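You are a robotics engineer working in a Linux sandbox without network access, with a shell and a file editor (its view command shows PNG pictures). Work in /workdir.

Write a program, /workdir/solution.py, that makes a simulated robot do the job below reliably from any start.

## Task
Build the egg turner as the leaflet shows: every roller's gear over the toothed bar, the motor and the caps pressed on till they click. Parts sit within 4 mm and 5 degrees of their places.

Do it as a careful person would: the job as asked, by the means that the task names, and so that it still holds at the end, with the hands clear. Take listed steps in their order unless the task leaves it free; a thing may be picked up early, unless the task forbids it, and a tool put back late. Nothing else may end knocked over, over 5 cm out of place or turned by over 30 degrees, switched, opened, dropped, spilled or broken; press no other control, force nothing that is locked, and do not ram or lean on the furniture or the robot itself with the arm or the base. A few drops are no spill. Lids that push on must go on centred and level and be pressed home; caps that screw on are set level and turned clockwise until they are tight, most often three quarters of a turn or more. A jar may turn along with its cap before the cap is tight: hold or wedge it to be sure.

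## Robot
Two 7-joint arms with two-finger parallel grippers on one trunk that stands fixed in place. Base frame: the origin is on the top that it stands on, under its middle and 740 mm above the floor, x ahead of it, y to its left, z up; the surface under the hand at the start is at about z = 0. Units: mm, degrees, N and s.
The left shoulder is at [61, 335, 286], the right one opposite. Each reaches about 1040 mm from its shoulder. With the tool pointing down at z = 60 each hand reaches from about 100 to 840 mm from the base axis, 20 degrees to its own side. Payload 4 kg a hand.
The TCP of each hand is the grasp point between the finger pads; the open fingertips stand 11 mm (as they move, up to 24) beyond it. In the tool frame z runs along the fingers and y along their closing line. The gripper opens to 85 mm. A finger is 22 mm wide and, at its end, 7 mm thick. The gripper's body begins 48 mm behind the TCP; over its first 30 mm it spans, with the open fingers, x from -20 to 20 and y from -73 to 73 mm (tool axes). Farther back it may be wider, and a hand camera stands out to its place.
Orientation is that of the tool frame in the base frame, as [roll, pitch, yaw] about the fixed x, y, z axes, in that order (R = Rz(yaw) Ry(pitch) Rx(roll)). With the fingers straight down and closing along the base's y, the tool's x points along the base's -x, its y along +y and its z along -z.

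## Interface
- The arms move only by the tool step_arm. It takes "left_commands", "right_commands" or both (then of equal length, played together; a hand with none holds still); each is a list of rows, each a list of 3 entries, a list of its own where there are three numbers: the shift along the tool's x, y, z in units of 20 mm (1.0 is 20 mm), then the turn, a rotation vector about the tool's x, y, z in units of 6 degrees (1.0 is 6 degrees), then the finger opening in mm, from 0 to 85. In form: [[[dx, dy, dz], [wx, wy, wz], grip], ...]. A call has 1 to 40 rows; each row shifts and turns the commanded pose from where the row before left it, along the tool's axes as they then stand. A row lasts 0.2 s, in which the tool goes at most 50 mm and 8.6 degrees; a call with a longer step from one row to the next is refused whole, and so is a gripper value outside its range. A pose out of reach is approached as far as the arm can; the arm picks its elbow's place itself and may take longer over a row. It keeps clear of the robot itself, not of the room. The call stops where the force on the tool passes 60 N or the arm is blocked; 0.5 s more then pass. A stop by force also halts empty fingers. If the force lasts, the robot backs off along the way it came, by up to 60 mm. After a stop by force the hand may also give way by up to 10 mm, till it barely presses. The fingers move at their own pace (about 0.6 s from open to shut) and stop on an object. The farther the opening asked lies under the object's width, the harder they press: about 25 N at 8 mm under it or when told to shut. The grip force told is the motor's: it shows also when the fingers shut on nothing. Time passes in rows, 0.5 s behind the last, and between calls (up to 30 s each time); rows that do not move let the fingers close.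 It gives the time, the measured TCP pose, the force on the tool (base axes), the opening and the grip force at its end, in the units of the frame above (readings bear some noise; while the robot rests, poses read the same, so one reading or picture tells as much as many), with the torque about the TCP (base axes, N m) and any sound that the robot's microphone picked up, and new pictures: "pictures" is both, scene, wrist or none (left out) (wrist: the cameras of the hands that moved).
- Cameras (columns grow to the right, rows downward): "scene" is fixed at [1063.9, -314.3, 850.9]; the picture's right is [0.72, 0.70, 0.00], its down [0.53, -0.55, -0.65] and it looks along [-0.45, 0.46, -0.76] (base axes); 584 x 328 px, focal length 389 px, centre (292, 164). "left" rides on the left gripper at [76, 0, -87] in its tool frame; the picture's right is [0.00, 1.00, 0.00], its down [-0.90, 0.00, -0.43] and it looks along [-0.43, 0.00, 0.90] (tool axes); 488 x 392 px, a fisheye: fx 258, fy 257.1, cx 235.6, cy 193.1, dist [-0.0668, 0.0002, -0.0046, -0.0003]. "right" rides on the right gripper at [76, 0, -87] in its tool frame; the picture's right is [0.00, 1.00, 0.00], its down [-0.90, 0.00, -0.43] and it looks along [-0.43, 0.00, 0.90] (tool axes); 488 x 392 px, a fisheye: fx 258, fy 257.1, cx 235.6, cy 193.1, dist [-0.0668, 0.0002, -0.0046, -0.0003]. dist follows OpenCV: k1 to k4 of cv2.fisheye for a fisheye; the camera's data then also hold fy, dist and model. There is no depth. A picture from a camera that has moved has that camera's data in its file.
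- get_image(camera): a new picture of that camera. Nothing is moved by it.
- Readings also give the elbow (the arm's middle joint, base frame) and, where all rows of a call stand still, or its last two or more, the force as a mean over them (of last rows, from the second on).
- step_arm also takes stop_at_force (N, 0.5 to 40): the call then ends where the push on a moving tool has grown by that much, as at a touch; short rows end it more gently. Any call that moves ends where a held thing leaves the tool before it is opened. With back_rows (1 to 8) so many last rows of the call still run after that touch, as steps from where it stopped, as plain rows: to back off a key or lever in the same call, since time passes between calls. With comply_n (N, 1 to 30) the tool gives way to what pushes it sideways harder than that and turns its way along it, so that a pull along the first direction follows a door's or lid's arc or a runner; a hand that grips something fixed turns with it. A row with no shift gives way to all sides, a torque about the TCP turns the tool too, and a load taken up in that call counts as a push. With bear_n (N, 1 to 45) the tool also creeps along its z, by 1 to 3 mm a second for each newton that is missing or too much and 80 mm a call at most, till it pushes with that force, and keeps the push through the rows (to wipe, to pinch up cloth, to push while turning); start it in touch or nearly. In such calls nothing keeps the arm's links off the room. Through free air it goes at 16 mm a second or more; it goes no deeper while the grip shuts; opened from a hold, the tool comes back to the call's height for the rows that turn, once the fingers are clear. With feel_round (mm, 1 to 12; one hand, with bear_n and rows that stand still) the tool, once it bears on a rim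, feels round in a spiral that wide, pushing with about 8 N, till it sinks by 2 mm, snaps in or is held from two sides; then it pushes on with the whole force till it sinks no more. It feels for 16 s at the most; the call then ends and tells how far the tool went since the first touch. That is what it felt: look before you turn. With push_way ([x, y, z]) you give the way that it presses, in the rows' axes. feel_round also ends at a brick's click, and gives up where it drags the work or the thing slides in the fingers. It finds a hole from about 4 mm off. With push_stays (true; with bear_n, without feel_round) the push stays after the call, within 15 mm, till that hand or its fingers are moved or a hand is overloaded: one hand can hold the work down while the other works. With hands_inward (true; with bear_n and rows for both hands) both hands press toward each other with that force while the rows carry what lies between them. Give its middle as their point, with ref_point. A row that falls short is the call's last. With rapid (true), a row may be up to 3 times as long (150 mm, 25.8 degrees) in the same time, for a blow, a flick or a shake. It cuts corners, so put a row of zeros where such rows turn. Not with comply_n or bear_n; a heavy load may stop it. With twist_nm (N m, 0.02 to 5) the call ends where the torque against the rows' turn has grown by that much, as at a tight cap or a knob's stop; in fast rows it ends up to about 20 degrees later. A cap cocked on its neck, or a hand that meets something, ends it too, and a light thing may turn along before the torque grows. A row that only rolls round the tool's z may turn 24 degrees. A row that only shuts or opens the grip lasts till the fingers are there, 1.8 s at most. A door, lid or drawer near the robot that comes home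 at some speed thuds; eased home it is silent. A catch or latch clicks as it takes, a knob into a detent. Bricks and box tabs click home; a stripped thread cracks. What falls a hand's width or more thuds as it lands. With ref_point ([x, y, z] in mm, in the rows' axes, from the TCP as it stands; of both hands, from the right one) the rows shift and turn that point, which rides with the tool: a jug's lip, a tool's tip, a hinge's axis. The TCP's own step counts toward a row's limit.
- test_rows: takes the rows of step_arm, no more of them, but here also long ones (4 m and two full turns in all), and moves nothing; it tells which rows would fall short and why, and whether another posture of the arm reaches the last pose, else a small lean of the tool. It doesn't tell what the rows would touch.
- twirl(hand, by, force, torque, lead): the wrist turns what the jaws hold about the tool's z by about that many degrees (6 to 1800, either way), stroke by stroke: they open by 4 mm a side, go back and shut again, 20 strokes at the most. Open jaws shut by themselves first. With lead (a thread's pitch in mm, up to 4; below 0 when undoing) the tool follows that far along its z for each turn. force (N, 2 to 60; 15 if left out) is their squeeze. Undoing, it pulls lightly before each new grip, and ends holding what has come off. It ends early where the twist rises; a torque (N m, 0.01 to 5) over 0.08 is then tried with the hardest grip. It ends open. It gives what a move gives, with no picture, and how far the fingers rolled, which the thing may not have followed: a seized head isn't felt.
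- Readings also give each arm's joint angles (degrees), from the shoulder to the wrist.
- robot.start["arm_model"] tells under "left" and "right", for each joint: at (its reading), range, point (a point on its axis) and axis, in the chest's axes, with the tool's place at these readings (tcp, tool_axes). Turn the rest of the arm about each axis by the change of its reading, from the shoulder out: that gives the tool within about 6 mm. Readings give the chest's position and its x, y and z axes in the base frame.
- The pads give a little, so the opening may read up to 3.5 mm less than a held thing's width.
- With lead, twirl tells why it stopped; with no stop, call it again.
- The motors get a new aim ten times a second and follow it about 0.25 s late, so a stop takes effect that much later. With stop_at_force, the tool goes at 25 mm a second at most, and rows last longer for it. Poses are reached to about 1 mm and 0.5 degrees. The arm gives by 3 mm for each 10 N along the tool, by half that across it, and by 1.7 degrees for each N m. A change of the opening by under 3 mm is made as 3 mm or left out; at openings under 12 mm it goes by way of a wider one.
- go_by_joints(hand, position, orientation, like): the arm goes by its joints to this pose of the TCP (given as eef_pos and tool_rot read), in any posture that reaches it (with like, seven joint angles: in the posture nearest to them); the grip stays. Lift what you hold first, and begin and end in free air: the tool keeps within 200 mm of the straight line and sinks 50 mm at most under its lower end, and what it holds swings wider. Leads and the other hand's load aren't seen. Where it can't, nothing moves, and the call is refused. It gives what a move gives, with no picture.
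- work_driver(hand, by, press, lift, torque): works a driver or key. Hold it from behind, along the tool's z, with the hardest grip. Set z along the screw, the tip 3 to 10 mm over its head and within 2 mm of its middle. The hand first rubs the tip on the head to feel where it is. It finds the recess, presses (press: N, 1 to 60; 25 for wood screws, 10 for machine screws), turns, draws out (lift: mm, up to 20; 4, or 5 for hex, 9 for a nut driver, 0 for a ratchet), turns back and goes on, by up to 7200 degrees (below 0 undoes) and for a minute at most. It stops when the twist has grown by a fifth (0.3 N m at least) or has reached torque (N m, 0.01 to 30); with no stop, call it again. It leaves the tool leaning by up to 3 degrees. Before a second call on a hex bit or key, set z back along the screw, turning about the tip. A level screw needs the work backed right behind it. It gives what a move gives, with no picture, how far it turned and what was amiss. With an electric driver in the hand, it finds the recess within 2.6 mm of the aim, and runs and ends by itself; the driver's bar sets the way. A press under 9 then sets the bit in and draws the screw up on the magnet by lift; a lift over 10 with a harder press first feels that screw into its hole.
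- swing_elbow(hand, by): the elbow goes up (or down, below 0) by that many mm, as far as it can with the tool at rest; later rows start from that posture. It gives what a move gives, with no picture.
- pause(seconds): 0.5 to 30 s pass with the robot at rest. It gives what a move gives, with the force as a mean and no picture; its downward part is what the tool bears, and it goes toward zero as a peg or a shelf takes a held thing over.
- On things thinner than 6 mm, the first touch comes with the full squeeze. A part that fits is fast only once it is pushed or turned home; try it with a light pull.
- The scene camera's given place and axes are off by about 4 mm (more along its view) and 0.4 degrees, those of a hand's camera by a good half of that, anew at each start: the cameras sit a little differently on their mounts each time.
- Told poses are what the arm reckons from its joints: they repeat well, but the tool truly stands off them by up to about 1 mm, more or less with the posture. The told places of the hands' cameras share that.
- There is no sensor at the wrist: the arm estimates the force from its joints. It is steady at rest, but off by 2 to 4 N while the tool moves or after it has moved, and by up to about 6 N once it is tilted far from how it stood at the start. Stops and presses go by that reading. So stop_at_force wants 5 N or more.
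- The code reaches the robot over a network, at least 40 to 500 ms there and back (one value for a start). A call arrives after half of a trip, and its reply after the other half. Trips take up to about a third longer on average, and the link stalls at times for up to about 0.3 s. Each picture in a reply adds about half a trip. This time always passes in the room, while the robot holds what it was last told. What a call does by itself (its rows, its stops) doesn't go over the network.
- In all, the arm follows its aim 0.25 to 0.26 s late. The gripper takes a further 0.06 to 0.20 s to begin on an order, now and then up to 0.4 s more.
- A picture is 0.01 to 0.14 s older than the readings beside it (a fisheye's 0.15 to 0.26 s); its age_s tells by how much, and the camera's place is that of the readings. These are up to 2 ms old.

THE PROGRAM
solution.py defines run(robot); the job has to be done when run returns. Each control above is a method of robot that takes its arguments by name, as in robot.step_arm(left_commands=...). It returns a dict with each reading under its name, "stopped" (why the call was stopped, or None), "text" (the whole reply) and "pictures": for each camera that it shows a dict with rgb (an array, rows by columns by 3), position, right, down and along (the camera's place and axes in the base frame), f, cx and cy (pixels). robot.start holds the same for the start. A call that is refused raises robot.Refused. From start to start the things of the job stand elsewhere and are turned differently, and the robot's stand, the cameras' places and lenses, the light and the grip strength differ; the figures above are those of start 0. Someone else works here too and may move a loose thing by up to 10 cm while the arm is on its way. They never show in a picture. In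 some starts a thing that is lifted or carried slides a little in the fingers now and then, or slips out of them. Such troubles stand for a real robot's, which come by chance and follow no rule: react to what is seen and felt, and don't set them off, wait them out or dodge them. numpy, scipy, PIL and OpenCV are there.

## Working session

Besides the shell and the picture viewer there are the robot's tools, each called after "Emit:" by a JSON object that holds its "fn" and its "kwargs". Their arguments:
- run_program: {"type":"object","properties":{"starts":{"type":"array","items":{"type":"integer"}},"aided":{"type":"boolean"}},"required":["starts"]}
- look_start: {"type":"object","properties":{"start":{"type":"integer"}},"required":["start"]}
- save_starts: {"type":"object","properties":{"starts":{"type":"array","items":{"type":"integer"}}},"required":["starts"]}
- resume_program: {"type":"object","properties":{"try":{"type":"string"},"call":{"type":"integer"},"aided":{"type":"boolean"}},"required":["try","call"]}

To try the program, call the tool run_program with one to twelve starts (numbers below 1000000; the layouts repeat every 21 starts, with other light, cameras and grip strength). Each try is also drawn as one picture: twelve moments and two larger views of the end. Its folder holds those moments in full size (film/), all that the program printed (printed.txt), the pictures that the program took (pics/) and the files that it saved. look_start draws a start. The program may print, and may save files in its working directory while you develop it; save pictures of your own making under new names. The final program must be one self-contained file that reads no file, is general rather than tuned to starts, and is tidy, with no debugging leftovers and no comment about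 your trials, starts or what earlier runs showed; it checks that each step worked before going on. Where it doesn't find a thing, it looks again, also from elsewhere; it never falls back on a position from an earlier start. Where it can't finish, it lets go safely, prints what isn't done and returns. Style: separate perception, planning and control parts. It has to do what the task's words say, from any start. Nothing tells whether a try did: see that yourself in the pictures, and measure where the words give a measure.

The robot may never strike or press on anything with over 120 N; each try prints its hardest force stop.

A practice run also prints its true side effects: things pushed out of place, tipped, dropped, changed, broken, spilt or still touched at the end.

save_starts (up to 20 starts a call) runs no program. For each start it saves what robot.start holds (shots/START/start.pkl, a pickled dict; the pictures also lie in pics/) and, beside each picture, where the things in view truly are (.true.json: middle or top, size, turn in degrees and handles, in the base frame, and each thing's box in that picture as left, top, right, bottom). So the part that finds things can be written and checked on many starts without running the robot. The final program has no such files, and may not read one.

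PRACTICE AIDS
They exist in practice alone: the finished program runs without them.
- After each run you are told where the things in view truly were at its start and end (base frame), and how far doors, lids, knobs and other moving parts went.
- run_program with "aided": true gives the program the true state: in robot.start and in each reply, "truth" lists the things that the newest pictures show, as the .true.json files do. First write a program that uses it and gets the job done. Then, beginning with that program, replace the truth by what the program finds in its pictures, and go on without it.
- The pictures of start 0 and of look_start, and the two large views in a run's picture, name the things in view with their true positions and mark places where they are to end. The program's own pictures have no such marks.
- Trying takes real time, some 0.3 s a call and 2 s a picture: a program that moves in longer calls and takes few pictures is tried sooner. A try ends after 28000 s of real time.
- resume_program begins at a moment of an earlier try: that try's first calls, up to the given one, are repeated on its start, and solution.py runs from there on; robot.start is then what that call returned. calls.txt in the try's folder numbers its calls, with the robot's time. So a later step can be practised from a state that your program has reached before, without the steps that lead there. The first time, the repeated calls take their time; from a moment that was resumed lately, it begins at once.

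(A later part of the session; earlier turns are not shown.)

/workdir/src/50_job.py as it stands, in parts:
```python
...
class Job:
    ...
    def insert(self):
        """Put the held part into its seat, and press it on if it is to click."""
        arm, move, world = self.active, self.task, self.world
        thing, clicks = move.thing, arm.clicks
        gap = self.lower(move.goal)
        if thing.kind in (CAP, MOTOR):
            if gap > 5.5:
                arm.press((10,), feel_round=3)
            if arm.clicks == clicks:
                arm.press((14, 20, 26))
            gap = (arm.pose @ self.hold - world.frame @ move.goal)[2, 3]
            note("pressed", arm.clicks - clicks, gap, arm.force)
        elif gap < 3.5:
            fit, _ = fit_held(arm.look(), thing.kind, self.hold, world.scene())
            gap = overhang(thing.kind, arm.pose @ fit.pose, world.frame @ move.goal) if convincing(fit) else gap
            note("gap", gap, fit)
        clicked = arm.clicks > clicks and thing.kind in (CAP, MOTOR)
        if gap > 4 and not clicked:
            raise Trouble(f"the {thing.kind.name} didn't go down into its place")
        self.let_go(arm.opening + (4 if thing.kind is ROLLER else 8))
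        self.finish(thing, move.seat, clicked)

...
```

View /workdir/v/a.png

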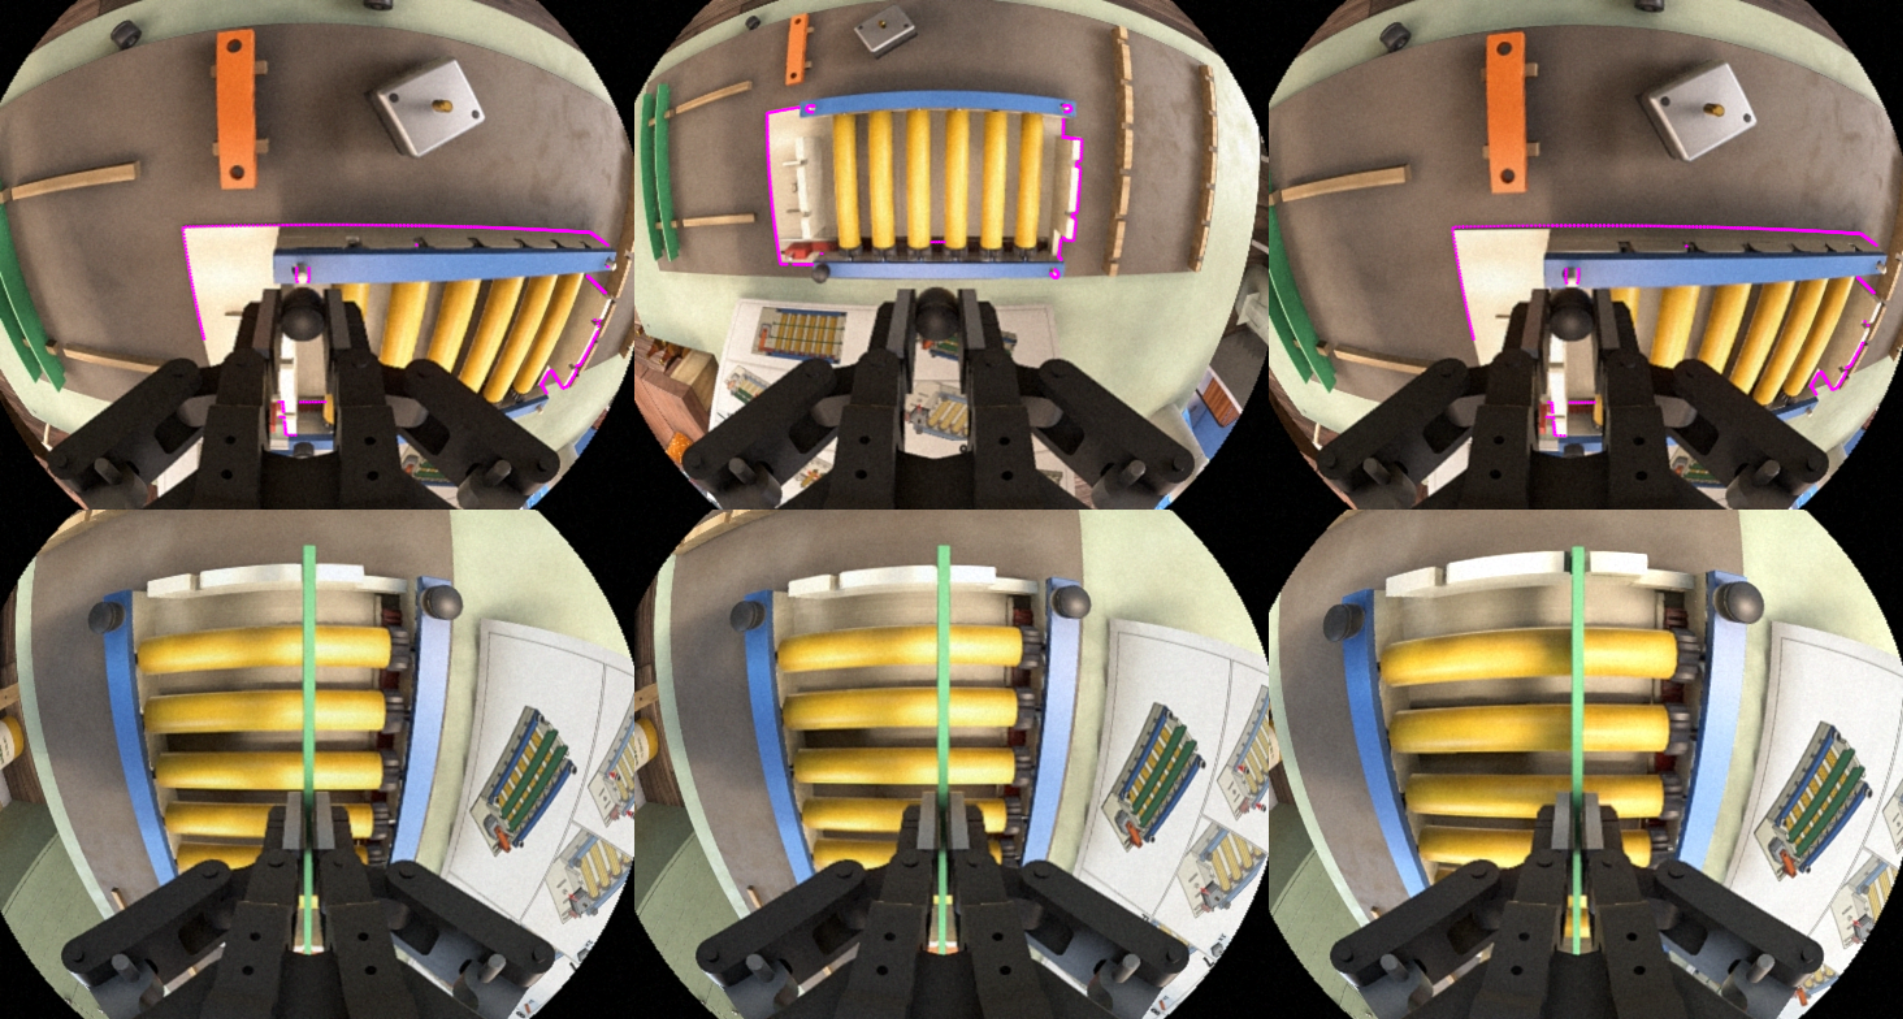

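```bash
cd /workdir; for s in 6 15 17 37; do echo "== $s"; grep -B5 -A3 "didn't go down" runs/013_start$s/printed.txt | grep -v "recover\|^--" | cut -c1-100 | sed "s/Trouble: the /T: /; s/ didn't go down into its place//" | head -32; done
```

```text
== 6
  check roller 0.99/1.00/120 [-1.1 -0.4 -0.   0.   0.  -0.1]
[c61 v32 t200] pick left roller cost 1.0 [ 451. -136.   26.]
  held 0.85/0.95/99 SLID [ 1.4 -0.1 -7.1 -0.   7.1 -0.2]
  held 0.83/0.95/100  [ 0.1  0.   0.  -0.   0.1 -0. ]
  down roller [-0.   0.3 15.3] [-1.1 -0.5  0.8] True
T: roller.
  held 0.86/0.95/99  [ 0.1  0.  -0.   0.   0.1  0. ]
  down roller [ 0.2 -0.1 15. ] [-1.3 -0.7  0.4] True
T: roller.
  held 0.75/0.89/99  [ 0.1 -0.  -0.1  0.   0.2  0. ]
  down roller [ 0.9  0.  14.6] [-1.2 -0.7  0.8] True
T: roller.
[c82 v37 t238] set_down 
[c88 v39 t254] pick left roller cost 0.0 [ 487. -119.   22.]
  review roller 0.99/0.97/244 [ 0.   0.4  0.1 -0.  -0.   0. ]
[c148 v65 t390] pick left keeper strip cost 0.0 [581. 430.  24.]
  held 0.98/1.00/146  [-0.5  0.1  0.  -0.  -0.  -0.1]
  down keeper strip [ 0.1 -0.5  2.1] [-0.1 -0.6  2.3] True
  gap 4.0 0.98/1.00/147
T: keeper strip.
  held 0.99/1.00/146  [-0.4  0.1  0.  -0.  -0.1 -0.1]
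  down keeper strip [0.2 0.1 1.9] [-0.3  0.6  0. ] True
== 15
  review roller 0.97/0.97/243 [-0.7 -0.8  0.4  0.   0.   0.1]
  review roller 0.99/1.00/242 [-1.  -0.5  0.4 -0.   0.   0.2]
[c121 v58 t337] pick left keeper strip cost 0.0 [581. 430.  23.]
  held 0.99/1.00/146  [-0.5  0.2  0.  -0.  -0.1 -0.2]
  down keeper strip [ 0.8 -1.  16.8] [-3.2 -0.6  1.2] True
T: keeper strip.
  held 1.00/1.00/146  [-0.5  0.1  0.  -0.  -0.1 -0.2]
  down keeper strip [-0.1  0.1 -0.4] [-4.3  0.5  0.3] False
== 17
  review roller 0.99/0.97/243 [-0.4 -0.2  0.3 -0.   0.  -0.3]
  review roller 1.00/0.97/244 [ 0.1  0.1  0.2  0.  -0.  -0.1]
[c121 v58 t344] pick left keeper strip cost 0.0 [580. 431.  23.]
  held 0.98/1.00/161  [-0.3  0.1  0.  -0.   0.   0.1]
  down keeper strip [-0.1  0.6  6.4] [-0.7  0.8  0.2] True
T: keeper strip.
  held 0.89/1.00/160  [-1.   0.1 -0.1 -0.   0.4  0. ]
  held 0.87/1.00/161  [-1.   0.1 -0.1 -0.   0.4  0. ]
  down keeper strip [-0.7  0.8  5.2] [0.9 0.7 0.7] True
T: keeper strip.
  held 0.91/1.00/161  [-1.   0.1 -0.1 -0.   0.4  0. ]
  down keeper strip [ 0.3 -0.1  3.5] [ 0.4 -0.5  0.6] True
  gap 4.4 0.91/1.00/161
T: keeper strip.
[c143 v64 t384] set_down 
[c149 v66 t397] pick left keeper strip cost 0.0 [ 550. -120.   13.]
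== 37
  check roller 0.99/1.00/120 [-1.   0.1 -0.1 -0.  -0.  -0.2]
[c48 v27 t175] pick left roller cost 1.2 [ 553. -186.   26.]
  held 0.80/0.63/99 SLID [ 1.7 -0.1 -4.   0.  -1.4 -0. ]
  held 0.82/0.68/100  [-0.1  0.   0.  -0.  -0.  -0. ]
  down roller [ 0.5  0.1 12.9] [-1.3 -0.8  0.5] True
T: roller.
  held 0.80/0.58/99  [-0.  -0.1 -0.1  0.   0.1  0. ]
  down roller [ 0.6  0.4 11.6] [-1.5 -0.8  0.6] True
T: roller.
  held 0.70/0.58/99  [-0.9 -0.1 -0.1  0.   0.2  0.1]
  down roller [ 0.5  0.2 10.2] [-2.4 -0.8 -0.3] True
T: roller.
[c69 v32 t218] set_down 
[c75 v34 t238] pick left roller cost 0.0 [ 506. -170.   21.]
```

```bash
cd /workdir; wc -l src/*.py dev/*.py; cat mk.sh; cat src/00_head.py src/10_shapes.py
```

```text
    81 src/00_head.py
   201 src/10_shapes.py
   221 src/20_see.py
   154 src/25_find.py
   291 src/28_world.py
   353 src/30_plan.py
   137 src/40_control.py
   434 src/50_job.py
    49 dev/arm1.py
    57 dev/base.py
    48 dev/c2.py
    14 dev/e.py
    11 dev/e1.py
    20 dev/e2.py
    36 dev/e3.py
    16 dev/e4.py
    10 dev/ed.py
   116 dev/fitlib.py
    67 dev/geo.py
    46 dev/hook.py
    38 dev/lib0.py
    22 dev/m2.py
    12 dev/m3.py
    32 dev/m_frame.py
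    39 dev/m_parts.py
    22 dev/plan_t.py
    12 dev/t.py
  2539 total
#!/bin/bash
cd /workdir
if [ "$1" = final ]; then cat src/*.py | grep -v "^ *note(" > solution.py; else cat src/*.py dev/hook.py $2 > solution.py; fi
python -m pyflakes solution.py 2>/dev/null | head; python -c "import ast;ast.parse(open('/workdir/solution.py').read())"
"""Build the egg turner of the leaflet with two arms and their hand cameras.

Parts of the program: the kit's shapes, perception (finding and fitting those shapes in
pictures), planning (grasps, free places, routes), control (the arms) and the job itself.
Lengths are in mm and angles in degrees. A pose is a 4 x 4 matrix in the base frame.
"""
import contextlib
import dataclasses
import functools
import itertools

import cv2
import numpy as np
from scipy.ndimage import map_coordinates
from scipy.spatial import ConvexHull
from scipy.spatial.transform import Rotation


# ======================================================================================
# Poses
# ======================================================================================

def pose_of(axes, place):
    pose = np.eye(4)
    pose[:3, :3], pose[:3, 3] = axes, place
    return pose


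def shift(x=0.0, y=0.0, z=0.0):
    return pose_of(np.eye(3), (x, y, z))


def turn(axis, angle):
    return pose_of(Rotation.from_euler(axis, angle, degrees=True).as_matrix(), (0, 0, 0))


def flat(x, y, z, yaw=0.0):
    return shift(x, y, z) @ turn("z", yaw)


def nudge(six):
    """The pose made of a shift and a rotation vector."""
    return pose_of(Rotation.from_rotvec(np.radians(six[3:6])).as_matrix(), six[:3])


def six_of(pose):
    return np.r_[pose[:3, 3], np.degrees(Rotation.from_matrix(pose[:3, :3]).as_rotvec())]


def inverse(pose):
    return pose_of(pose[:3, :3].T, -pose[:3, :3].T @ pose[:3, 3])


def apply(pose, points):
    return np.asarray(points, float) @ pose[:3, :3].T + pose[:3, 3]


def yaw_of(pose):
    """The heading of a pose's x axis, read off its y axis so that a lean doesn't matter."""
    upright = 1.0 if pose[2, 2] > 0 else -1.0
    return float(np.degrees(np.arctan2(-upright * pose[0, 1], upright * pose[1, 1])))


def tilt_of(pose):
    return float(np.degrees(np.arccos(np.clip(pose[2, 2], -1, 1))))


def wrap(angle, period=360.0):
    return (angle + period / 2) % period - period / 2


def apart(a, b):
    """The level distance between two poses."""
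    return float(np.hypot(*(a[:2, 3] - b[:2, 3])))


def hand_pose(place, yaw, lean=0.0):
    """Fingers down, the camera's side toward yaw; a lean swings the fingers toward that side."""
    return flat(*place, yaw) @ turn("x", 180) @ turn("y", lean)


# ======================================================================================
# Shapes
# ======================================================================================

def box(xs, ys, zs):
    return np.array(list(itertools.product(xs, ys, zs)), float)


def lathe(profile, at=(0, 0, 0), axis=2, sides=20):
    """The corners of a round solid, from (radius, height) pairs along one axis."""
    angles = (np.arange(sides) + 0.5) * 2 * np.pi / sides
    grow = 2 / (1 + np.cos(np.pi / sides))
    corners = [(grow * r * np.cos(a), grow * r * np.sin(a), h) for r, h in profile for a in angles]
    return np.roll(corners, (axis + 1) % 3, axis=1) + np.asarray(at, float)


def merlons(ends, gaps, gap, across, top, chamfer):
    """The pieces of a wall along x that stand between chamfered gaps."""
    pieces = []
    for start, end in zip([ends[0]] + [g + gap / 2 for g in gaps],
                          [g - gap / 2 for g in gaps] + [ends[1]]):
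        narrow = (start + chamfer * (start != ends[0]), end - chamfer * (end != ends[1]))
        pieces.append(np.vstack([box((start, end), across, (1, top - 3)), box(narrow, across, [top])]))
    return pieces


class Shape:
    """A union of convex solids. The coloured ones give the outline that is sought in pictures."""

    def __init__(self, coloured, others=(), spacing=2.5, ends_only=False):
        self.solids = list(coloured) + list(others)
        self.coloured = len(coloured)
        self.corners = np.vstack(self.solids)
        self.low, self.high = self.corners.min(0), self.corners.max(0)
        hulls = [ConvexHull(solid) for solid in self.solids]
        faces = [np.unique(np.round(hull.equations, 5), axis=0) for hull in hulls]
        self.planes = np.vstack(faces)
        self.firsts = np.cumsum([0] + [len(f) for f in faces[:-1]])
        samples = [sample for hull in hulls[:self.coloured] for sample in self._edge_samples(hull, spacing)
                   if not ends_only or abs(sample[1][0]) < 0.5]
        self.points, self.tangents, self.normals = (np.array(c) for c in zip(*samples))
        edges = np.array([point for hull in hulls for point, _, _ in self._edge_samples(hull, spacing)])
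        self.skin = edges[self.distance(edges) > -0.1]

    @staticmethod
    def _edge_samples(hull, spacing):
        normals = hull.equations[:, :3]
        for face, (corners, neighbours) in enumerate(zip(hull.simplices, hull.neighbors)):
            for k, other in enumerate(neighbours):
                if other > face and normals[face] @ normals[other] < 0.9999:
                    a, b = hull.points[np.delete(corners, k)]
                    length = np.linalg.norm(b - a)
                    count = max(1, int(length / spacing))
                    for share in (np.arange(count) + 0.5) / count:
                        yield a + (b - a) * share, (b - a) / length, (normals[face], normals[other])

    def distance(self, points):
        """About how far each point lies outside the shape; below zero inside it."""
        heights = points @ self.planes[:, :3].T + self.planes[:, 3]
        return np.maximum.reduceat(heights, self.firsts, axis=1).min(1)

    def cast(self, pose, eye, rays, coloured_only=False):
        """How far along each ray the shape is met when it stands at pose; inf for a miss."""
        eye, rays = apply(inverse(pose), eye), rays @ pose[:3, :3] + 1e-9
        near, far = np.sort([(self.low - eye) / rays, (self.high - eye) / rays], axis=0)
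        close = np.nonzero((near.max(1) < far.min(1)) & (far.min(1) > 0))[0]
        depth = np.full(len(rays), np.inf)
        for batch in np.array_split(close, 1 + len(close) // 4000) if len(close) else ():
            slope = rays[batch] @ self.planes[:, :3].T + 1e-12
            reach = -(self.planes[:, :3] @ eye + self.planes[:, 3]) / slope
            enter = np.maximum.reduceat(np.where(slope < 0, reach, -np.inf), self.firsts, axis=1)
            leave = np.minimum.reduceat(np.where(slope > 0, reach, np.inf), self.firsts, axis=1)
            hits = np.where((enter < leave) & (enter > 0), enter, np.inf)
            depth[batch] = hits[:, :self.coloured if coloured_only else None].min(1)
        return depth


# The frame's x runs toward the motor's platform and its y toward the rear wall.
FLOOR, WALL_TOP, PIN_TOP = 3.0, 33.0, 51.0
NOTCHES = (-90, -54, -18, 18, 54, 90)
SLOTS = (-30, 20)
PINS = tuple(itertools.product((-117, 117), (-82, 82)))
MOTOR_X, BAR_Y, BAR_PIN_X, MOTOR_TOP = 155.0, 68.0, 129.7, 30.0
SCREWS = ((13.5, 17.5, MOTOR_TOP), (-13.5, -17.5, MOTOR_TOP))
BOARD_THICKNESS = 9.2


def pin(x, y, foot, top, radius=3.0):
    return lathe([(radius, foot), (radius, top - 2), (radius - 1.2, top)], (x, y, 0), sides=12)


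def frame_shape():
    solids = [box((-130, 190), (-90, 90), (0, FLOOR)), box((-130, -122), (44, 74), (0, 18)),
              box((-120, 184.5), (58.5, 61.5), (1, 7)), box((130, 184.5), (74, 77), (1, 7)),
              pin(MOTOR_X, 0, 1, 10, 5)]
    for side in (-1, 1):
        long_wall, end_wall = (74 * side, 90 * side), (122 * side, 130 * side)
        solids += [box((-130, 130), long_wall, (0, 20.3)), box(end_wall, (-54, 44), (0, 43)),
                   box((141.5, 168.5), (27 * side, 29 * side), (1, 7))]
        solids += merlons((-130, 130), NOTCHES, 6.6, long_wall, WALL_TOP, 3)
        solids += [piece[:, (1, 0, 2)] for piece in merlons((-54, 44), SLOTS, 5, end_wall, 53, 2)]
    return Shape(solids + [pin(x, y, 20, PIN_TOP) for x, y in PINS])


def wooden_rests():
    """The racks on the board that carries the kit; the board's top is at z = 0."""
    rests = [box((-157, 157), (y - 5, y + 5), (-1, 18)) for y in (-394, -234)]
    for side in (-1, 1):
        rests += [box((76 * side, 84 * side), (177, 330), (-1, 10)),
                  box((76 * side, 84 * side), (336, 416), (-1, 12)),
                  box((110 + 18 * side, 110 + 26 * side), (106, 136), (-1, 8))]
    return rests


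def bar_layers():
    """The toothed bar with the tower at its end, and the tower's top, which is lit differently."""
    rack, tower = box((-138.5, 138.5), (-5.5, 5.5), (0, 7)), box((114.5, 138.5), (-5.5, 5.5), (1, 30))
    top, bar_pin = box((114.5, 138.5), (-5.5, 5.5), (29.9, 30)), pin(BAR_PIN_X, 0, 30, 43)
    return (Shape([rack, tower], [bar_pin]), "red"), (Shape([top], [bar_pin], 1.0, ends_only=True), "any")


def motor_layers():
    """The motor's rounded lid, its brass shaft and the two dark screws in the lid."""
    def level(inset, z):
        return box((inset - 20, 20 - inset), (inset - 25, 25 - inset), [z])

    lid = np.vstack([level(0.6, MOTOR_TOP - 2.2), level(2.2, MOTOR_TOP - 0.6), level(4.5, MOTOR_TOP)])
    body = np.vstack([level(0, 0), level(0, MOTOR_TOP - 4.5), level(0.7, MOTOR_TOP - 2.2)])
    shaft = pin(0, 0, MOTOR_TOP, 43.3)
    screws = [lathe([(2.2, 0), (2.2, 0.2)], at, sides=12) for at in SCREWS]
    return ((Shape([lid], [body, shaft]), "any"), (Shape([shaft], spacing=1), "yellow"),
            (Shape(screws, [shaft]), "dark"))


def fingertip(opening):
    """How far the fingertips stand beyond the TCP: they swing on links as they close."""
    link = 57.15
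    return 11 + np.sqrt(link ** 2 - (opening / 2 - 5) ** 2) - np.sqrt(link ** 2 - 37.6 ** 2)


@functools.lru_cache(maxsize=None)
def gripper_shape(opening):
    """The hand in its tool frame, at an opening in whole millimetres."""
    tip, inner = fingertip(opening), opening / 2
    solids = [box((-20, 20), (-45, 45), (-80, -51)), lathe([(46, -230), (46, -85), (36, -70)], sides=12)]
    for side in (-1, 1):
        solids += [box((-11, 11), (side * inner, side * (inner + 7.5)), (tip - 37, tip)),
                   box((-8, 8), (side * inner, side * (inner + 13.5)), (tip - 44, tip - 5)),
                   np.vstack([box((-14, 14), (side * inner, side * (inner + 15)), [tip - 37]),
                              box((-14, 14), [side * (inner + 32)], [tip - 45]),
                              box((-20, 20), (side * 5, side * 70), (-84, -68))])]
    return Shape(solids + [box((50, 100), (-22, 22), (-130, -98))], spacing=5)


@dataclasses.dataclass(frozen=True, eq=False)
class Kind:
    """What is known of one sort of thing."""
    name: str
    layers: tuple               # (shape, colour) pairs; the first shape is the whole thing
    height: float = 0.0         # of its origin over the board, where the kit offers it
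    hues: tuple = None
    contrast: float = 15.0      # the least step in its colour that counts as an edge
    tolerance: float = 0.8      # how many pixels an edge may lie off its outline
    reversible: bool = False    # whether half a turn about the upright leaves it the same

    @property
    def shape(self):
        return self.layers[0][0]

    @property
    def colour(self):
        return self.layers[0][1]


TABLE_SHAPE = Shape([box((0, 1200), (-1000, 1000), (-50, 0))], spacing=500)
RESTS = Shape(wooden_rests(), spacing=10)
BOARD = Kind("board", ((Shape([box((-160, 160), (-430, 430), (-BOARD_THICKNESS, 0))], spacing=8), "dark"),),
             reversible=True)
FRAME = Kind("frame", ((frame_shape(), "white"),))
BAR = Kind("toothed bar", bar_layers(), height=10, hues=(-20, 14))
ROLLER = Kind("roller",
              ((Shape([lathe([(11, -72.5), (11, 62)], axis=0)],
                      [lathe([(12.3, 62), (12.3, 72.5)], axis=0),
                       lathe([(2.25, -88), (2.25, 88)], axis=0, sides=8)]), "yellow"),), height=17, hues=(38, 68))
KEEPER = Kind("keeper strip", ((Shape([box((-130, 130), (-8, 8), (-4, 4))], spacing=2), "blue"),),
              height=14, hues=(195, 245), contrast=10, reversible=True)
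DRIVE_ARM = Kind("drive arm", ((Shape([box((-43, 43), (-9, 9), (-4.3, 4.3))], spacing=1.5), "orange"),),
                 height=12.5, hues=(13, 36), reversible=True)
DIVIDER = Kind("lane divider",
               ((Shape([box((-130, 130), (-2, 2), (-6.5, 14.5)), box((-120.5, 120.5), (-2, 2), (-14.5, 0))],
                       spacing=2), "green"),), height=14.5, hues=(105, 175), contrast=8, reversible=True)
CAP = Kind("cap", ((Shape([lathe([(7.6, -7.5), (8.5, 4), (8.5, 6.5), (7.5, 7.5)], sides=32)], spacing=1.5),
                    "soot"),), height=7.5, contrast=6, reversible=True)
MOTOR = Kind("motor", motor_layers(), contrast=10, tolerance=1.2, reversible=True)
OPEN_PADS = Kind("finger pads",
                 ((Shape([box((-11.1, 8.4), (42.8 * side, 51.1 * side), (-25, 11)) for side in (-1, 1)],
                         [box(xs, (inner * side, 70 * side), zs) for side in (-1, 1)
                          for xs, inner, zs in (((-14, 14), 42, (-50, -16)), ((-8, 12), 46, (-30, 4)))],
                         spacing=1), "any"),), contrast=40)
```

```bash
cd /workdir; cat src/20_see.py src/25_find.py
```

```text
# ======================================================================================
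# Perception: pictures, and fitting a shape's outline to them
# ======================================================================================

def tint(name, rgb, even=False):
    """A picture that is bright where the named colour is; even takes the shading out of it."""
    red, green, blue = np.moveaxis(rgb, -1, 0)
    if name == "white":
        return np.minimum(np.minimum(red, green), blue)
    if name == "dark":
        return -(red + green + blue) / 3
    if name == "soot":
        return -rgb.max(-1) - np.maximum(red - blue, 0)
    if name == "any":
        return rgb
    value = {"yellow": (red + green) / 2 - blue, "red": red - green, "orange": red - blue,
             "blue": blue - red, "green": green - red}[name]
    return value * 200 / (rgb.max(-1) + 40) if even else value


class View:
    """One picture of a hand's fisheye camera, with the pose that the hand had."""

    def __init__(self, picture, hand, mount, opening):
        self.rgb = np.asarray(picture["rgb"], np.float32)[..., :3]
        self.focal = np.array([picture["f"], picture.get("fy", picture["f"])])
        self.centre = np.array([picture["cx"], picture["cy"]])
        self.dist = np.asarray(picture.get("dist", np.zeros(4)), float)
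        self.hand, self.mount = hand, mount
        self.gripper = gripper_shape(int(np.clip(round(opening), 0, 85)))
        self._tints = {}

    @property
    def camera(self):
        return self.hand @ self.mount

    @property
    def eye(self):
        return self.camera[:3, 3]

    def tint(self, name, even=False):
        if (name, even) not in self._tints:
            self._tints[name, even] = np.atleast_3d(tint(name, self.rgb, even))
        return self._tints[name, even]

    def _stretch(self, angle):
        return np.polyval(np.r_[self.dist[::-1], 1.0], angle * angle)

    def project(self, points, camera=None):
        local = apply(inverse(self.camera if camera is None else camera), points)
        radius = np.linalg.norm(local[..., :2], axis=-1) + 1e-9
        angle = np.minimum(np.arctan2(radius, local[..., 2]), 1.45)
        return self.centre + self.focal * local[..., :2] * (angle * self._stretch(angle) / radius)[..., None]

    def rays(self, pixels):
        offset = (np.asarray(pixels, float) - self.centre) / self.focal
        radius = np.linalg.norm(offset, axis=-1) + 1e-9
        angle = radius
        for _ in range(8):
            angle = np.minimum(radius / self._stretch(angle), 1.45)
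        local = np.concatenate([offset * (np.sin(angle) / radius)[..., None], np.cos(angle)[..., None]], -1)
        return local @ self.camera[:3, :3].T

    def inside(self, pixels, margin=4):
        size = np.array(self.rgb.shape[1::-1])
        return ((pixels >= margin) & (pixels < size - margin)).all(-1) & (
            np.linalg.norm(pixels - self.centre, axis=-1) < 0.9 * self.focal[0])

    def nearest(self, rays, scene):
        """How far each ray gets before the hand or a thing of the scene stops it (None: nothing does)."""
        if scene is None:
            return np.full(len(rays), np.inf)
        depth = self.gripper.cast(self.hand, self.eye, rays)
        for shape, pose in scene:
            depth = np.minimum(depth, shape.cast(pose, self.eye, rays))
        return depth

    def shows(self, points, scene=(), slack=1.0):
        sight = points - self.eye
        distance = np.linalg.norm(sight, axis=-1)
        seen = self.inside(self.project(points))
        seen[seen] = self.nearest((sight / distance[:, None])[seen], scene) > distance[seen] - slack
        return seen

    def sample(self, image, pixels):
        places = [pixels[..., 1], pixels[..., 0]]
        return np.stack([map_coordinates(image[..., c], places, order=1, mode="nearest")
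                         for c in range(image.shape[2])], -1)


def outline(view, shape, pose, scene, clearing=2.5):
    """Which edge points of a shape the view shows on its outline, with their pixels and outward normals."""
    facing = np.einsum("nkj,nj->nk", shape.normals, apply(inverse(pose), view.eye) - shape.points) > 0
    rim = np.nonzero(facing[:, 0] != facing[:, 1])[0]
    points = apply(pose, shape.points[rim])
    pixels = view.project(points)
    along, outward = (view.project(points + 0.1 * d @ pose[:3, :3].T) - pixels
                      for d in (shape.tangents[rim], shape.normals[rim].sum(1)))
    length = np.linalg.norm(along, axis=1)
    normals = along[:, ::-1] * (1, -1) / (length[:, None] + 1e-12)
    normals *= np.sign((normals * outward).sum(1))[:, None]
    keep = view.inside(pixels) & (length > 0.015)
    rim, points, pixels, normals = rim[keep], points[keep], pixels[keep], normals[keep]
    distance = np.linalg.norm(points - view.eye, axis=1)
    keep = np.ones(len(rim), bool)
    for offset in (0.3, clearing, -0.3, -clearing):
        rays = view.rays(pixels[keep] + offset * normals[keep])
        own, other = shape.cast(pose, view.eye, rays, coloured_only=offset > 0), view.nearest(rays, scene)
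        if offset > 0:
            keep[keep] = (other > distance[keep] - 2) & (own >= other)
        else:
            keep[keep] = (other > np.minimum(own, distance[keep]) - 2) & (own > distance[keep] - 2 + 10 * offset)
    return rim[keep], pixels[keep], normals[keep]


def find_edges(view, image, pixels, normals, reach):
    """Along each normal: how far off the strongest edge lies, and how strong it is."""
    steps = np.arange(-reach - 1, reach + 1.01, 0.25)
    line = pixels[:, None] + normals[:, None] * steps[:, None]
    across = normals[:, None, ::-1] * (1, -1)
    profile = np.mean([view.sample(image, line + k * across) for k in (-1, 0, 1)], axis=0)
    fall = profile[:, :-6] - profile[:, 6:]
    fall = fall[..., 0] if image.shape[2] == 1 else np.linalg.norm(fall, axis=2)
    best, rows = fall[:, 1:-1].argmax(1) + 1, np.arange(len(pixels))
    before, peak, after = (fall[rows, best + k] for k in (-1, 0, 1))
    offset = steps[3:-3][best] + 0.25 * np.clip((after - before) / (4 * peak - 2 * (before + after) + 1e-9), -1, 1)
    return offset, np.where((peak >= before) & (peak >= after), peak, 0.0)


@dataclasses.dataclass
class Marks:
    points: np.ndarray          # on a shape's outline, in its own coordinates
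    edges: np.ndarray           # the pixels of the edges next to them
    normals: np.ndarray
    found: np.ndarray           # whether that edge is strong enough to count
    across: np.ndarray          # whether the outline runs across the shape's length there


def edge_marks(view, kind, pose, scene, reach):
    marks = []
    for shape, colour in kind.layers:
        rim, pixels, normals = outline(view, shape, pose, scene)
        offset, strength = find_edges(view, view.tint(colour, even=reach > 2), pixels, normals, reach)
        marks.append((shape.points[rim], pixels + normals * offset[:, None], normals,
                      strength > kind.contrast, np.abs(shape.tangents[rim, 0]) < 0.5))
    return Marks(*(np.concatenate(column) for column in zip(*marks)))


def edge_misses(view, marks, pose, mount):
    misses = ((marks.edges - view.project(apply(pose, marks.points), view.hand @ mount)) * marks.normals).sum(1)
    return misses[marks.found]


def adjust(misses, state, slack, reach):
    """One robust least-squares step toward the state that makes the misses small."""
    miss = misses(state)
    slope = np.column_stack([(miss - misses(state + step)) / 0.01 for step in 0.01 * np.eye(len(state))])
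    change = np.zeros(len(state))
    for scale in np.geomspace(reach, max(0.4, reach / 5), 6):
        weight = 1 / (1 + ((miss - slope @ change) / scale) ** 2)
        normal = slope.T @ (slope * weight[:, None]) + np.diag(slack ** -2.0)
        change = np.linalg.solve(normal, slope.T @ (weight * miss) - state / slack ** 2)
    return state + change


@dataclasses.dataclass
class Fit:
    pose: np.ndarray
    seen: int = 0               # how many outline points were expected in the pictures
    support: float = 0.0        # the share of them that the pictures bear out
    ends: float = 0.0           # that share among the points at the shape's ends

    @property
    def score(self):
        return (self.support + 0.3 * self.ends) * min(1.0, self.seen / 20)


def fit_outline(views, kind, guess, slack, scene=(), reaches=(8, 5, 3, 2, 1.5)):
    """Move a shape till its outline lies on the edges in the views.

    slack tells how far the guess may be off: three shifts and three turns in the shape's axes.
    The state's last entry is the blur's share: how much wider than its shape a thing looks.
    """
    slack, state = np.r_[slack, 0.3], np.zeros(7)
    for reach in reaches:
        marks = [edge_marks(view, kind, guess @ nudge(state), scene, reach) for view in views]
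        found, across = np.concatenate([m.found for m in marks]), np.concatenate([m.across for m in marks])
        if found.sum() < 8:
            return Fit(guess @ nudge(state), len(found))

        def misses(x):
            pose = guess @ nudge(x)
            return np.concatenate([edge_misses(v, m, pose, v.mount) for v, m in zip(views, marks)]) - x[6]

        state = adjust(misses, state, slack, reach)
    miss = np.full(len(found), np.inf)
    miss[found] = np.abs(misses(state))
    ends = np.mean(miss[across] < 1.5 * kind.tolerance) if across.sum() > 1 else 0.5
    return Fit(guess @ nudge(state), len(found), float(np.mean(miss < kind.tolerance)), float(ends))


def fit_mount(views, frame):
    """Fit the camera's seat on its hand, and the frame's pose, to the frame and the open pads."""
    slack = np.array([20, 20, 5, 0.05, 0.05, 10, 0.3, 3, 3, 5, 0.5, 0.5, 0.5, 0.3])
    told, state = views[0].mount, np.zeros(len(slack))
    for reach in (10, 6, 4, 3, 2, 1.5):
        frame_marks = [edge_marks(view, FRAME, frame @ nudge(state), (), reach) for view in views]
        pad_marks = [edge_marks(view, OPEN_PADS, view.hand, None, reach) for view in views]

        def misses(x):
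            pose, mount = frame @ nudge(x), told @ nudge(x[7:])
            return np.concatenate(
                [edge_misses(v, m, pose, mount) - x[6] for v, m in zip(views, frame_marks)]
                + [edge_misses(v, m, v.hand, mount) - x[13] for v, m in zip(views, pad_marks)])

        state = adjust(misses, state, slack, reach)
        for view in views:
            view.mount = told @ nudge(state[7:])
    return told @ nudge(state[7:]), frame @ nudge(state)


# ======================================================================================
# Perception: finding things
# ======================================================================================

WORK_AREA = ((385, 880), (-420, 700))
BOARD_SURROUNDS = (-180, 215)   # along x from the board's middle: from the leaflet to past the table's edge


class TopMap:
    """The views' pixels laid on a level plane: rows run along x and columns along y."""

    def __init__(self, views, z, cell, area=WORK_AREA, hidden=()):
        self.cell, self.z, self.origin = cell, z, np.array([area[0][0], area[1][0]], float)
        x, y = np.meshgrid(*(np.arange(low, high, cell) for low, high in area), indexing="ij")
        points = np.stack([x, y, np.full(x.shape, z)], -1).reshape(-1, 3)
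        rgb, best = np.zeros((len(points), 3), np.float32), np.zeros(len(points))
        self.eyes = np.zeros((len(points), 3))
        for view in views:
            sight = points - view.eye
            sharpness = -sight[:, 2] / (sight * sight).sum(1)
            take = np.nonzero(sharpness > best)[0]
            take = take[view.shows(points[take], hidden, slack=-1000)]
            rgb[take] = view.sample(view.rgb, view.project(points[take]))
            best[take], self.eyes[take] = sharpness[take], view.eye
        self.rgb, self.seen = rgb.reshape(*x.shape, 3), (best > 0).reshape(x.shape)
        self.eyes = self.eyes.reshape(*x.shape, 3)

    def place(self, row, column):
        return np.r_[self.origin + self.cell * np.array([row, column]), self.z]

    def blurred(self, image, radius):
        return cv2.GaussianBlur(image.astype(np.float32), (0, 0), radius / self.cell)

    def moved(self, image, offset):
        """The image as read at an offset (mm) from each cell."""
        move = np.float32([[1, 0, -offset[1] / self.cell], [0, 1, -offset[0] / self.cell]])
        return cv2.warpAffine(image, move, image.shape[::-1], borderMode=cv2.BORDER_REPLICATE)

    def spots(self, image, radius, ring, rank=0):
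        """How much a round spot is brighter than its ring, leaving out the rank brightest parts of that."""
        soft = self.blurred(image, radius / 2)
        around = [self.moved(soft, ring * heading(angle)) for angle in range(0, 360, 30)]
        return soft - np.sort(around, axis=0)[-1 - rank]

    def peaks(self, score, spacing, count):
        """The best places of a score that lie apart, with their cells."""
        score, found = np.where(self.seen, score, -np.inf), []
        rows, columns = np.indices(score.shape)
        while len(found) < count and score.max() > 0:
            cell = np.unravel_index(score.argmax(), score.shape)
            found.append((self.place(*cell), cell))
            score[np.hypot(rows - cell[0], columns - cell[1]) < spacing / self.cell] = -np.inf
        return found


def heading(angle):
    return np.array([np.cos(np.radians(angle)), np.sin(np.radians(angle))])


def hue_within(rgb, hues):
    hue = cv2.cvtColor(np.atleast_3d(rgb).astype(np.float32), cv2.COLOR_RGB2HSV)[..., 0]
    return np.abs(wrap(hue - np.mean(hues))) < (hues[1] - hues[0]) / 2


def rectangle_scores(top, image, length, width, yaws):
    """For each cell: how well a rectangle there stands out from a band around it, and at which yaw."""
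    rows, columns = image.shape
    span = int(np.hypot(rows, columns)) + 2
    layers = np.dstack([image * top.seen, top.seen]).astype(np.float32)
    best, best_yaw = np.zeros(image.shape, np.float32), np.zeros(image.shape)
    band = np.clip(width, 6, 12)

    def total(turned, grow):
        size = [2 * int(round(max(0, side / 2 + grow) / top.cell)) + 1 for side in (width, length)]
        return cv2.boxFilter(turned, -1, size, normalize=False, borderType=cv2.BORDER_CONSTANT), np.prod(size)

    for yaw in yaws:
        matrix = cv2.getRotationMatrix2D((columns / 2, rows / 2), -yaw, 1)
        matrix[:, 2] += (span - columns) / 2, (span - rows) / 2
        turned = cv2.warpAffine(layers, matrix, (span, span))
        inside, cells = total(turned, 0)
        outside = total(turned, band + 2)[0] - total(turned, 2)[0]
        if width > 4 * band:
            core, core_cells = total(turned, -band)
            inside, cells = inside - core, cells - core_cells
        score = inside[..., 0] / (inside[..., 1] + 1) - outside[..., 0] / (outside[..., 1] + 1)
        score *= np.clip(inside[..., 1] / cells, 0, 1) ** (3 if width > 4 * band else 0.5)
        score = cv2.warpAffine(score, matrix, (columns, rows), flags=cv2.WARP_INVERSE_MAP | cv2.INTER_LINEAR)
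        best_yaw[score > best], best = yaw, np.maximum(best, score)
    return best, best_yaw


def oblong_guesses(views, kind, board_z, count, area, same):
    """Poses where an oblong thing may lie, from its colour alone."""
    body = np.vstack(kind.shape.solids[:kind.shape.coloured])
    low, high = body.min(0), body.max(0)
    length, width = (high - low)[:2]
    middle = np.r_[(low + high)[:2] / 2, min(high[2] / 2, 10)]
    top = TopMap(views, board_z + kind.height + middle[2], 4 if width > 50 else 2.5, area, same)
    image = tint(kind.colour, top.rgb, even=True)
    if kind.hues:
        image = np.maximum(image, 0) * hue_within(top.rgb, kind.hues)
    yaws = np.arange(-20, 21, 1.0) if kind is BOARD else np.arange(-90, 90, 2.0 if length > 200 else 3.0)
    score, yaw = rectangle_scores(top, image, length, max(width, 7), yaws)
    guesses = []
    for _ in range(count):
        for place, cell in top.peaks(score, 1, 1):
            centre = flat(*place, yaw[cell])
            guesses.append([centre @ turn("z", flip) @ shift(*-middle)
                            for flip in ((0,) if kind.reversible else (0, 180))])
            cells = np.stack(np.indices(score.shape), -1) * top.cell + top.origin
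            local = (cells - place[:2]) @ centre[:2, :2]
            score[(np.abs(local) < (0.8 * length, width / 2 + 12)).all(-1)] = 0
    return guesses


def motor_guesses(views, board_z, count, area, scene):
    """Poses where a brass spot stands between two dark screws."""
    top = TopMap(views, board_z + MOTOR_TOP, 1.0, area, scene)
    brass = top.spots(tint("yellow", top.rgb), 3.5, 13) * (top.blurred(top.seen, 5) > 0.9)
    brass = cv2.dilate(np.maximum(brass, 0), cv2.getStructuringElement(cv2.MORPH_ELLIPSE, (17, 17)))
    light = top.rgb.mean(-1) + 30
    screw = cv2.dilate(np.maximum(top.spots(-np.log(light), 2, 4.5, rank=4), 0), np.ones((3, 3)))
    yaws = np.arange(-90, 90, 3)
    offsets = [apply(turn("z", yaw), SCREWS[0])[:2] for yaw in yaws]
    pairs = np.array([top.blurred(np.minimum(top.moved(screw, o), top.moved(screw, -o)), 1) for o in offsets])
    return [[flat(*place, yaws[pairs[:, cell[0], cell[1]].argmax()]) @ shift(z=-MOTOR_TOP)]
            for place, cell in top.peaks(brass * (pairs.max(0) + 0.1), 25, count)]


def cap_guesses(views, board_z, count, area, scene):
    """Places of small dark things, sharply edged all round, that belong to no known thing."""
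    found = []
    for view in views:
        near = [(max(low, middle - 220), min(high, middle + 220)) for (low, high), middle in zip(area, view.eye)]
        if min(high - low for low, high in near) < 30:
            continue
        top = TopMap([view], board_z + 7, 1.0, near, scene)
        clear = cv2.erode(top.seen.astype(np.float32), np.ones((7, 7)))
        light = top.blurred(np.log(np.maximum(-tint("soot", top.rgb), 0) + 40), 0.8)
        steps = []
        for angle in np.arange(0, 360, 22.5):
            way = heading(angle)
            rise = (top.moved(light, 1.8 * way) - top.moved(light, -1.8 * way)) * clear
            steps.append(np.max([top.moved(rise, radius * way) for radius in (7.5, 9, 10.5, 12)], axis=0))
        score = np.sort(steps, axis=0)[3:8].mean(0) * clear
        found += [(place, float(score[cell])) for place, cell in top.peaks(top.blurred(score, 1), 15, count)]
    kept = []
    for place, score in sorted(found, key=lambda item: -item[1]):
        if all(np.linalg.norm(place - other) > 15 for other, _ in kept):
            kept.append((place, score))
    return kept[:count]
```

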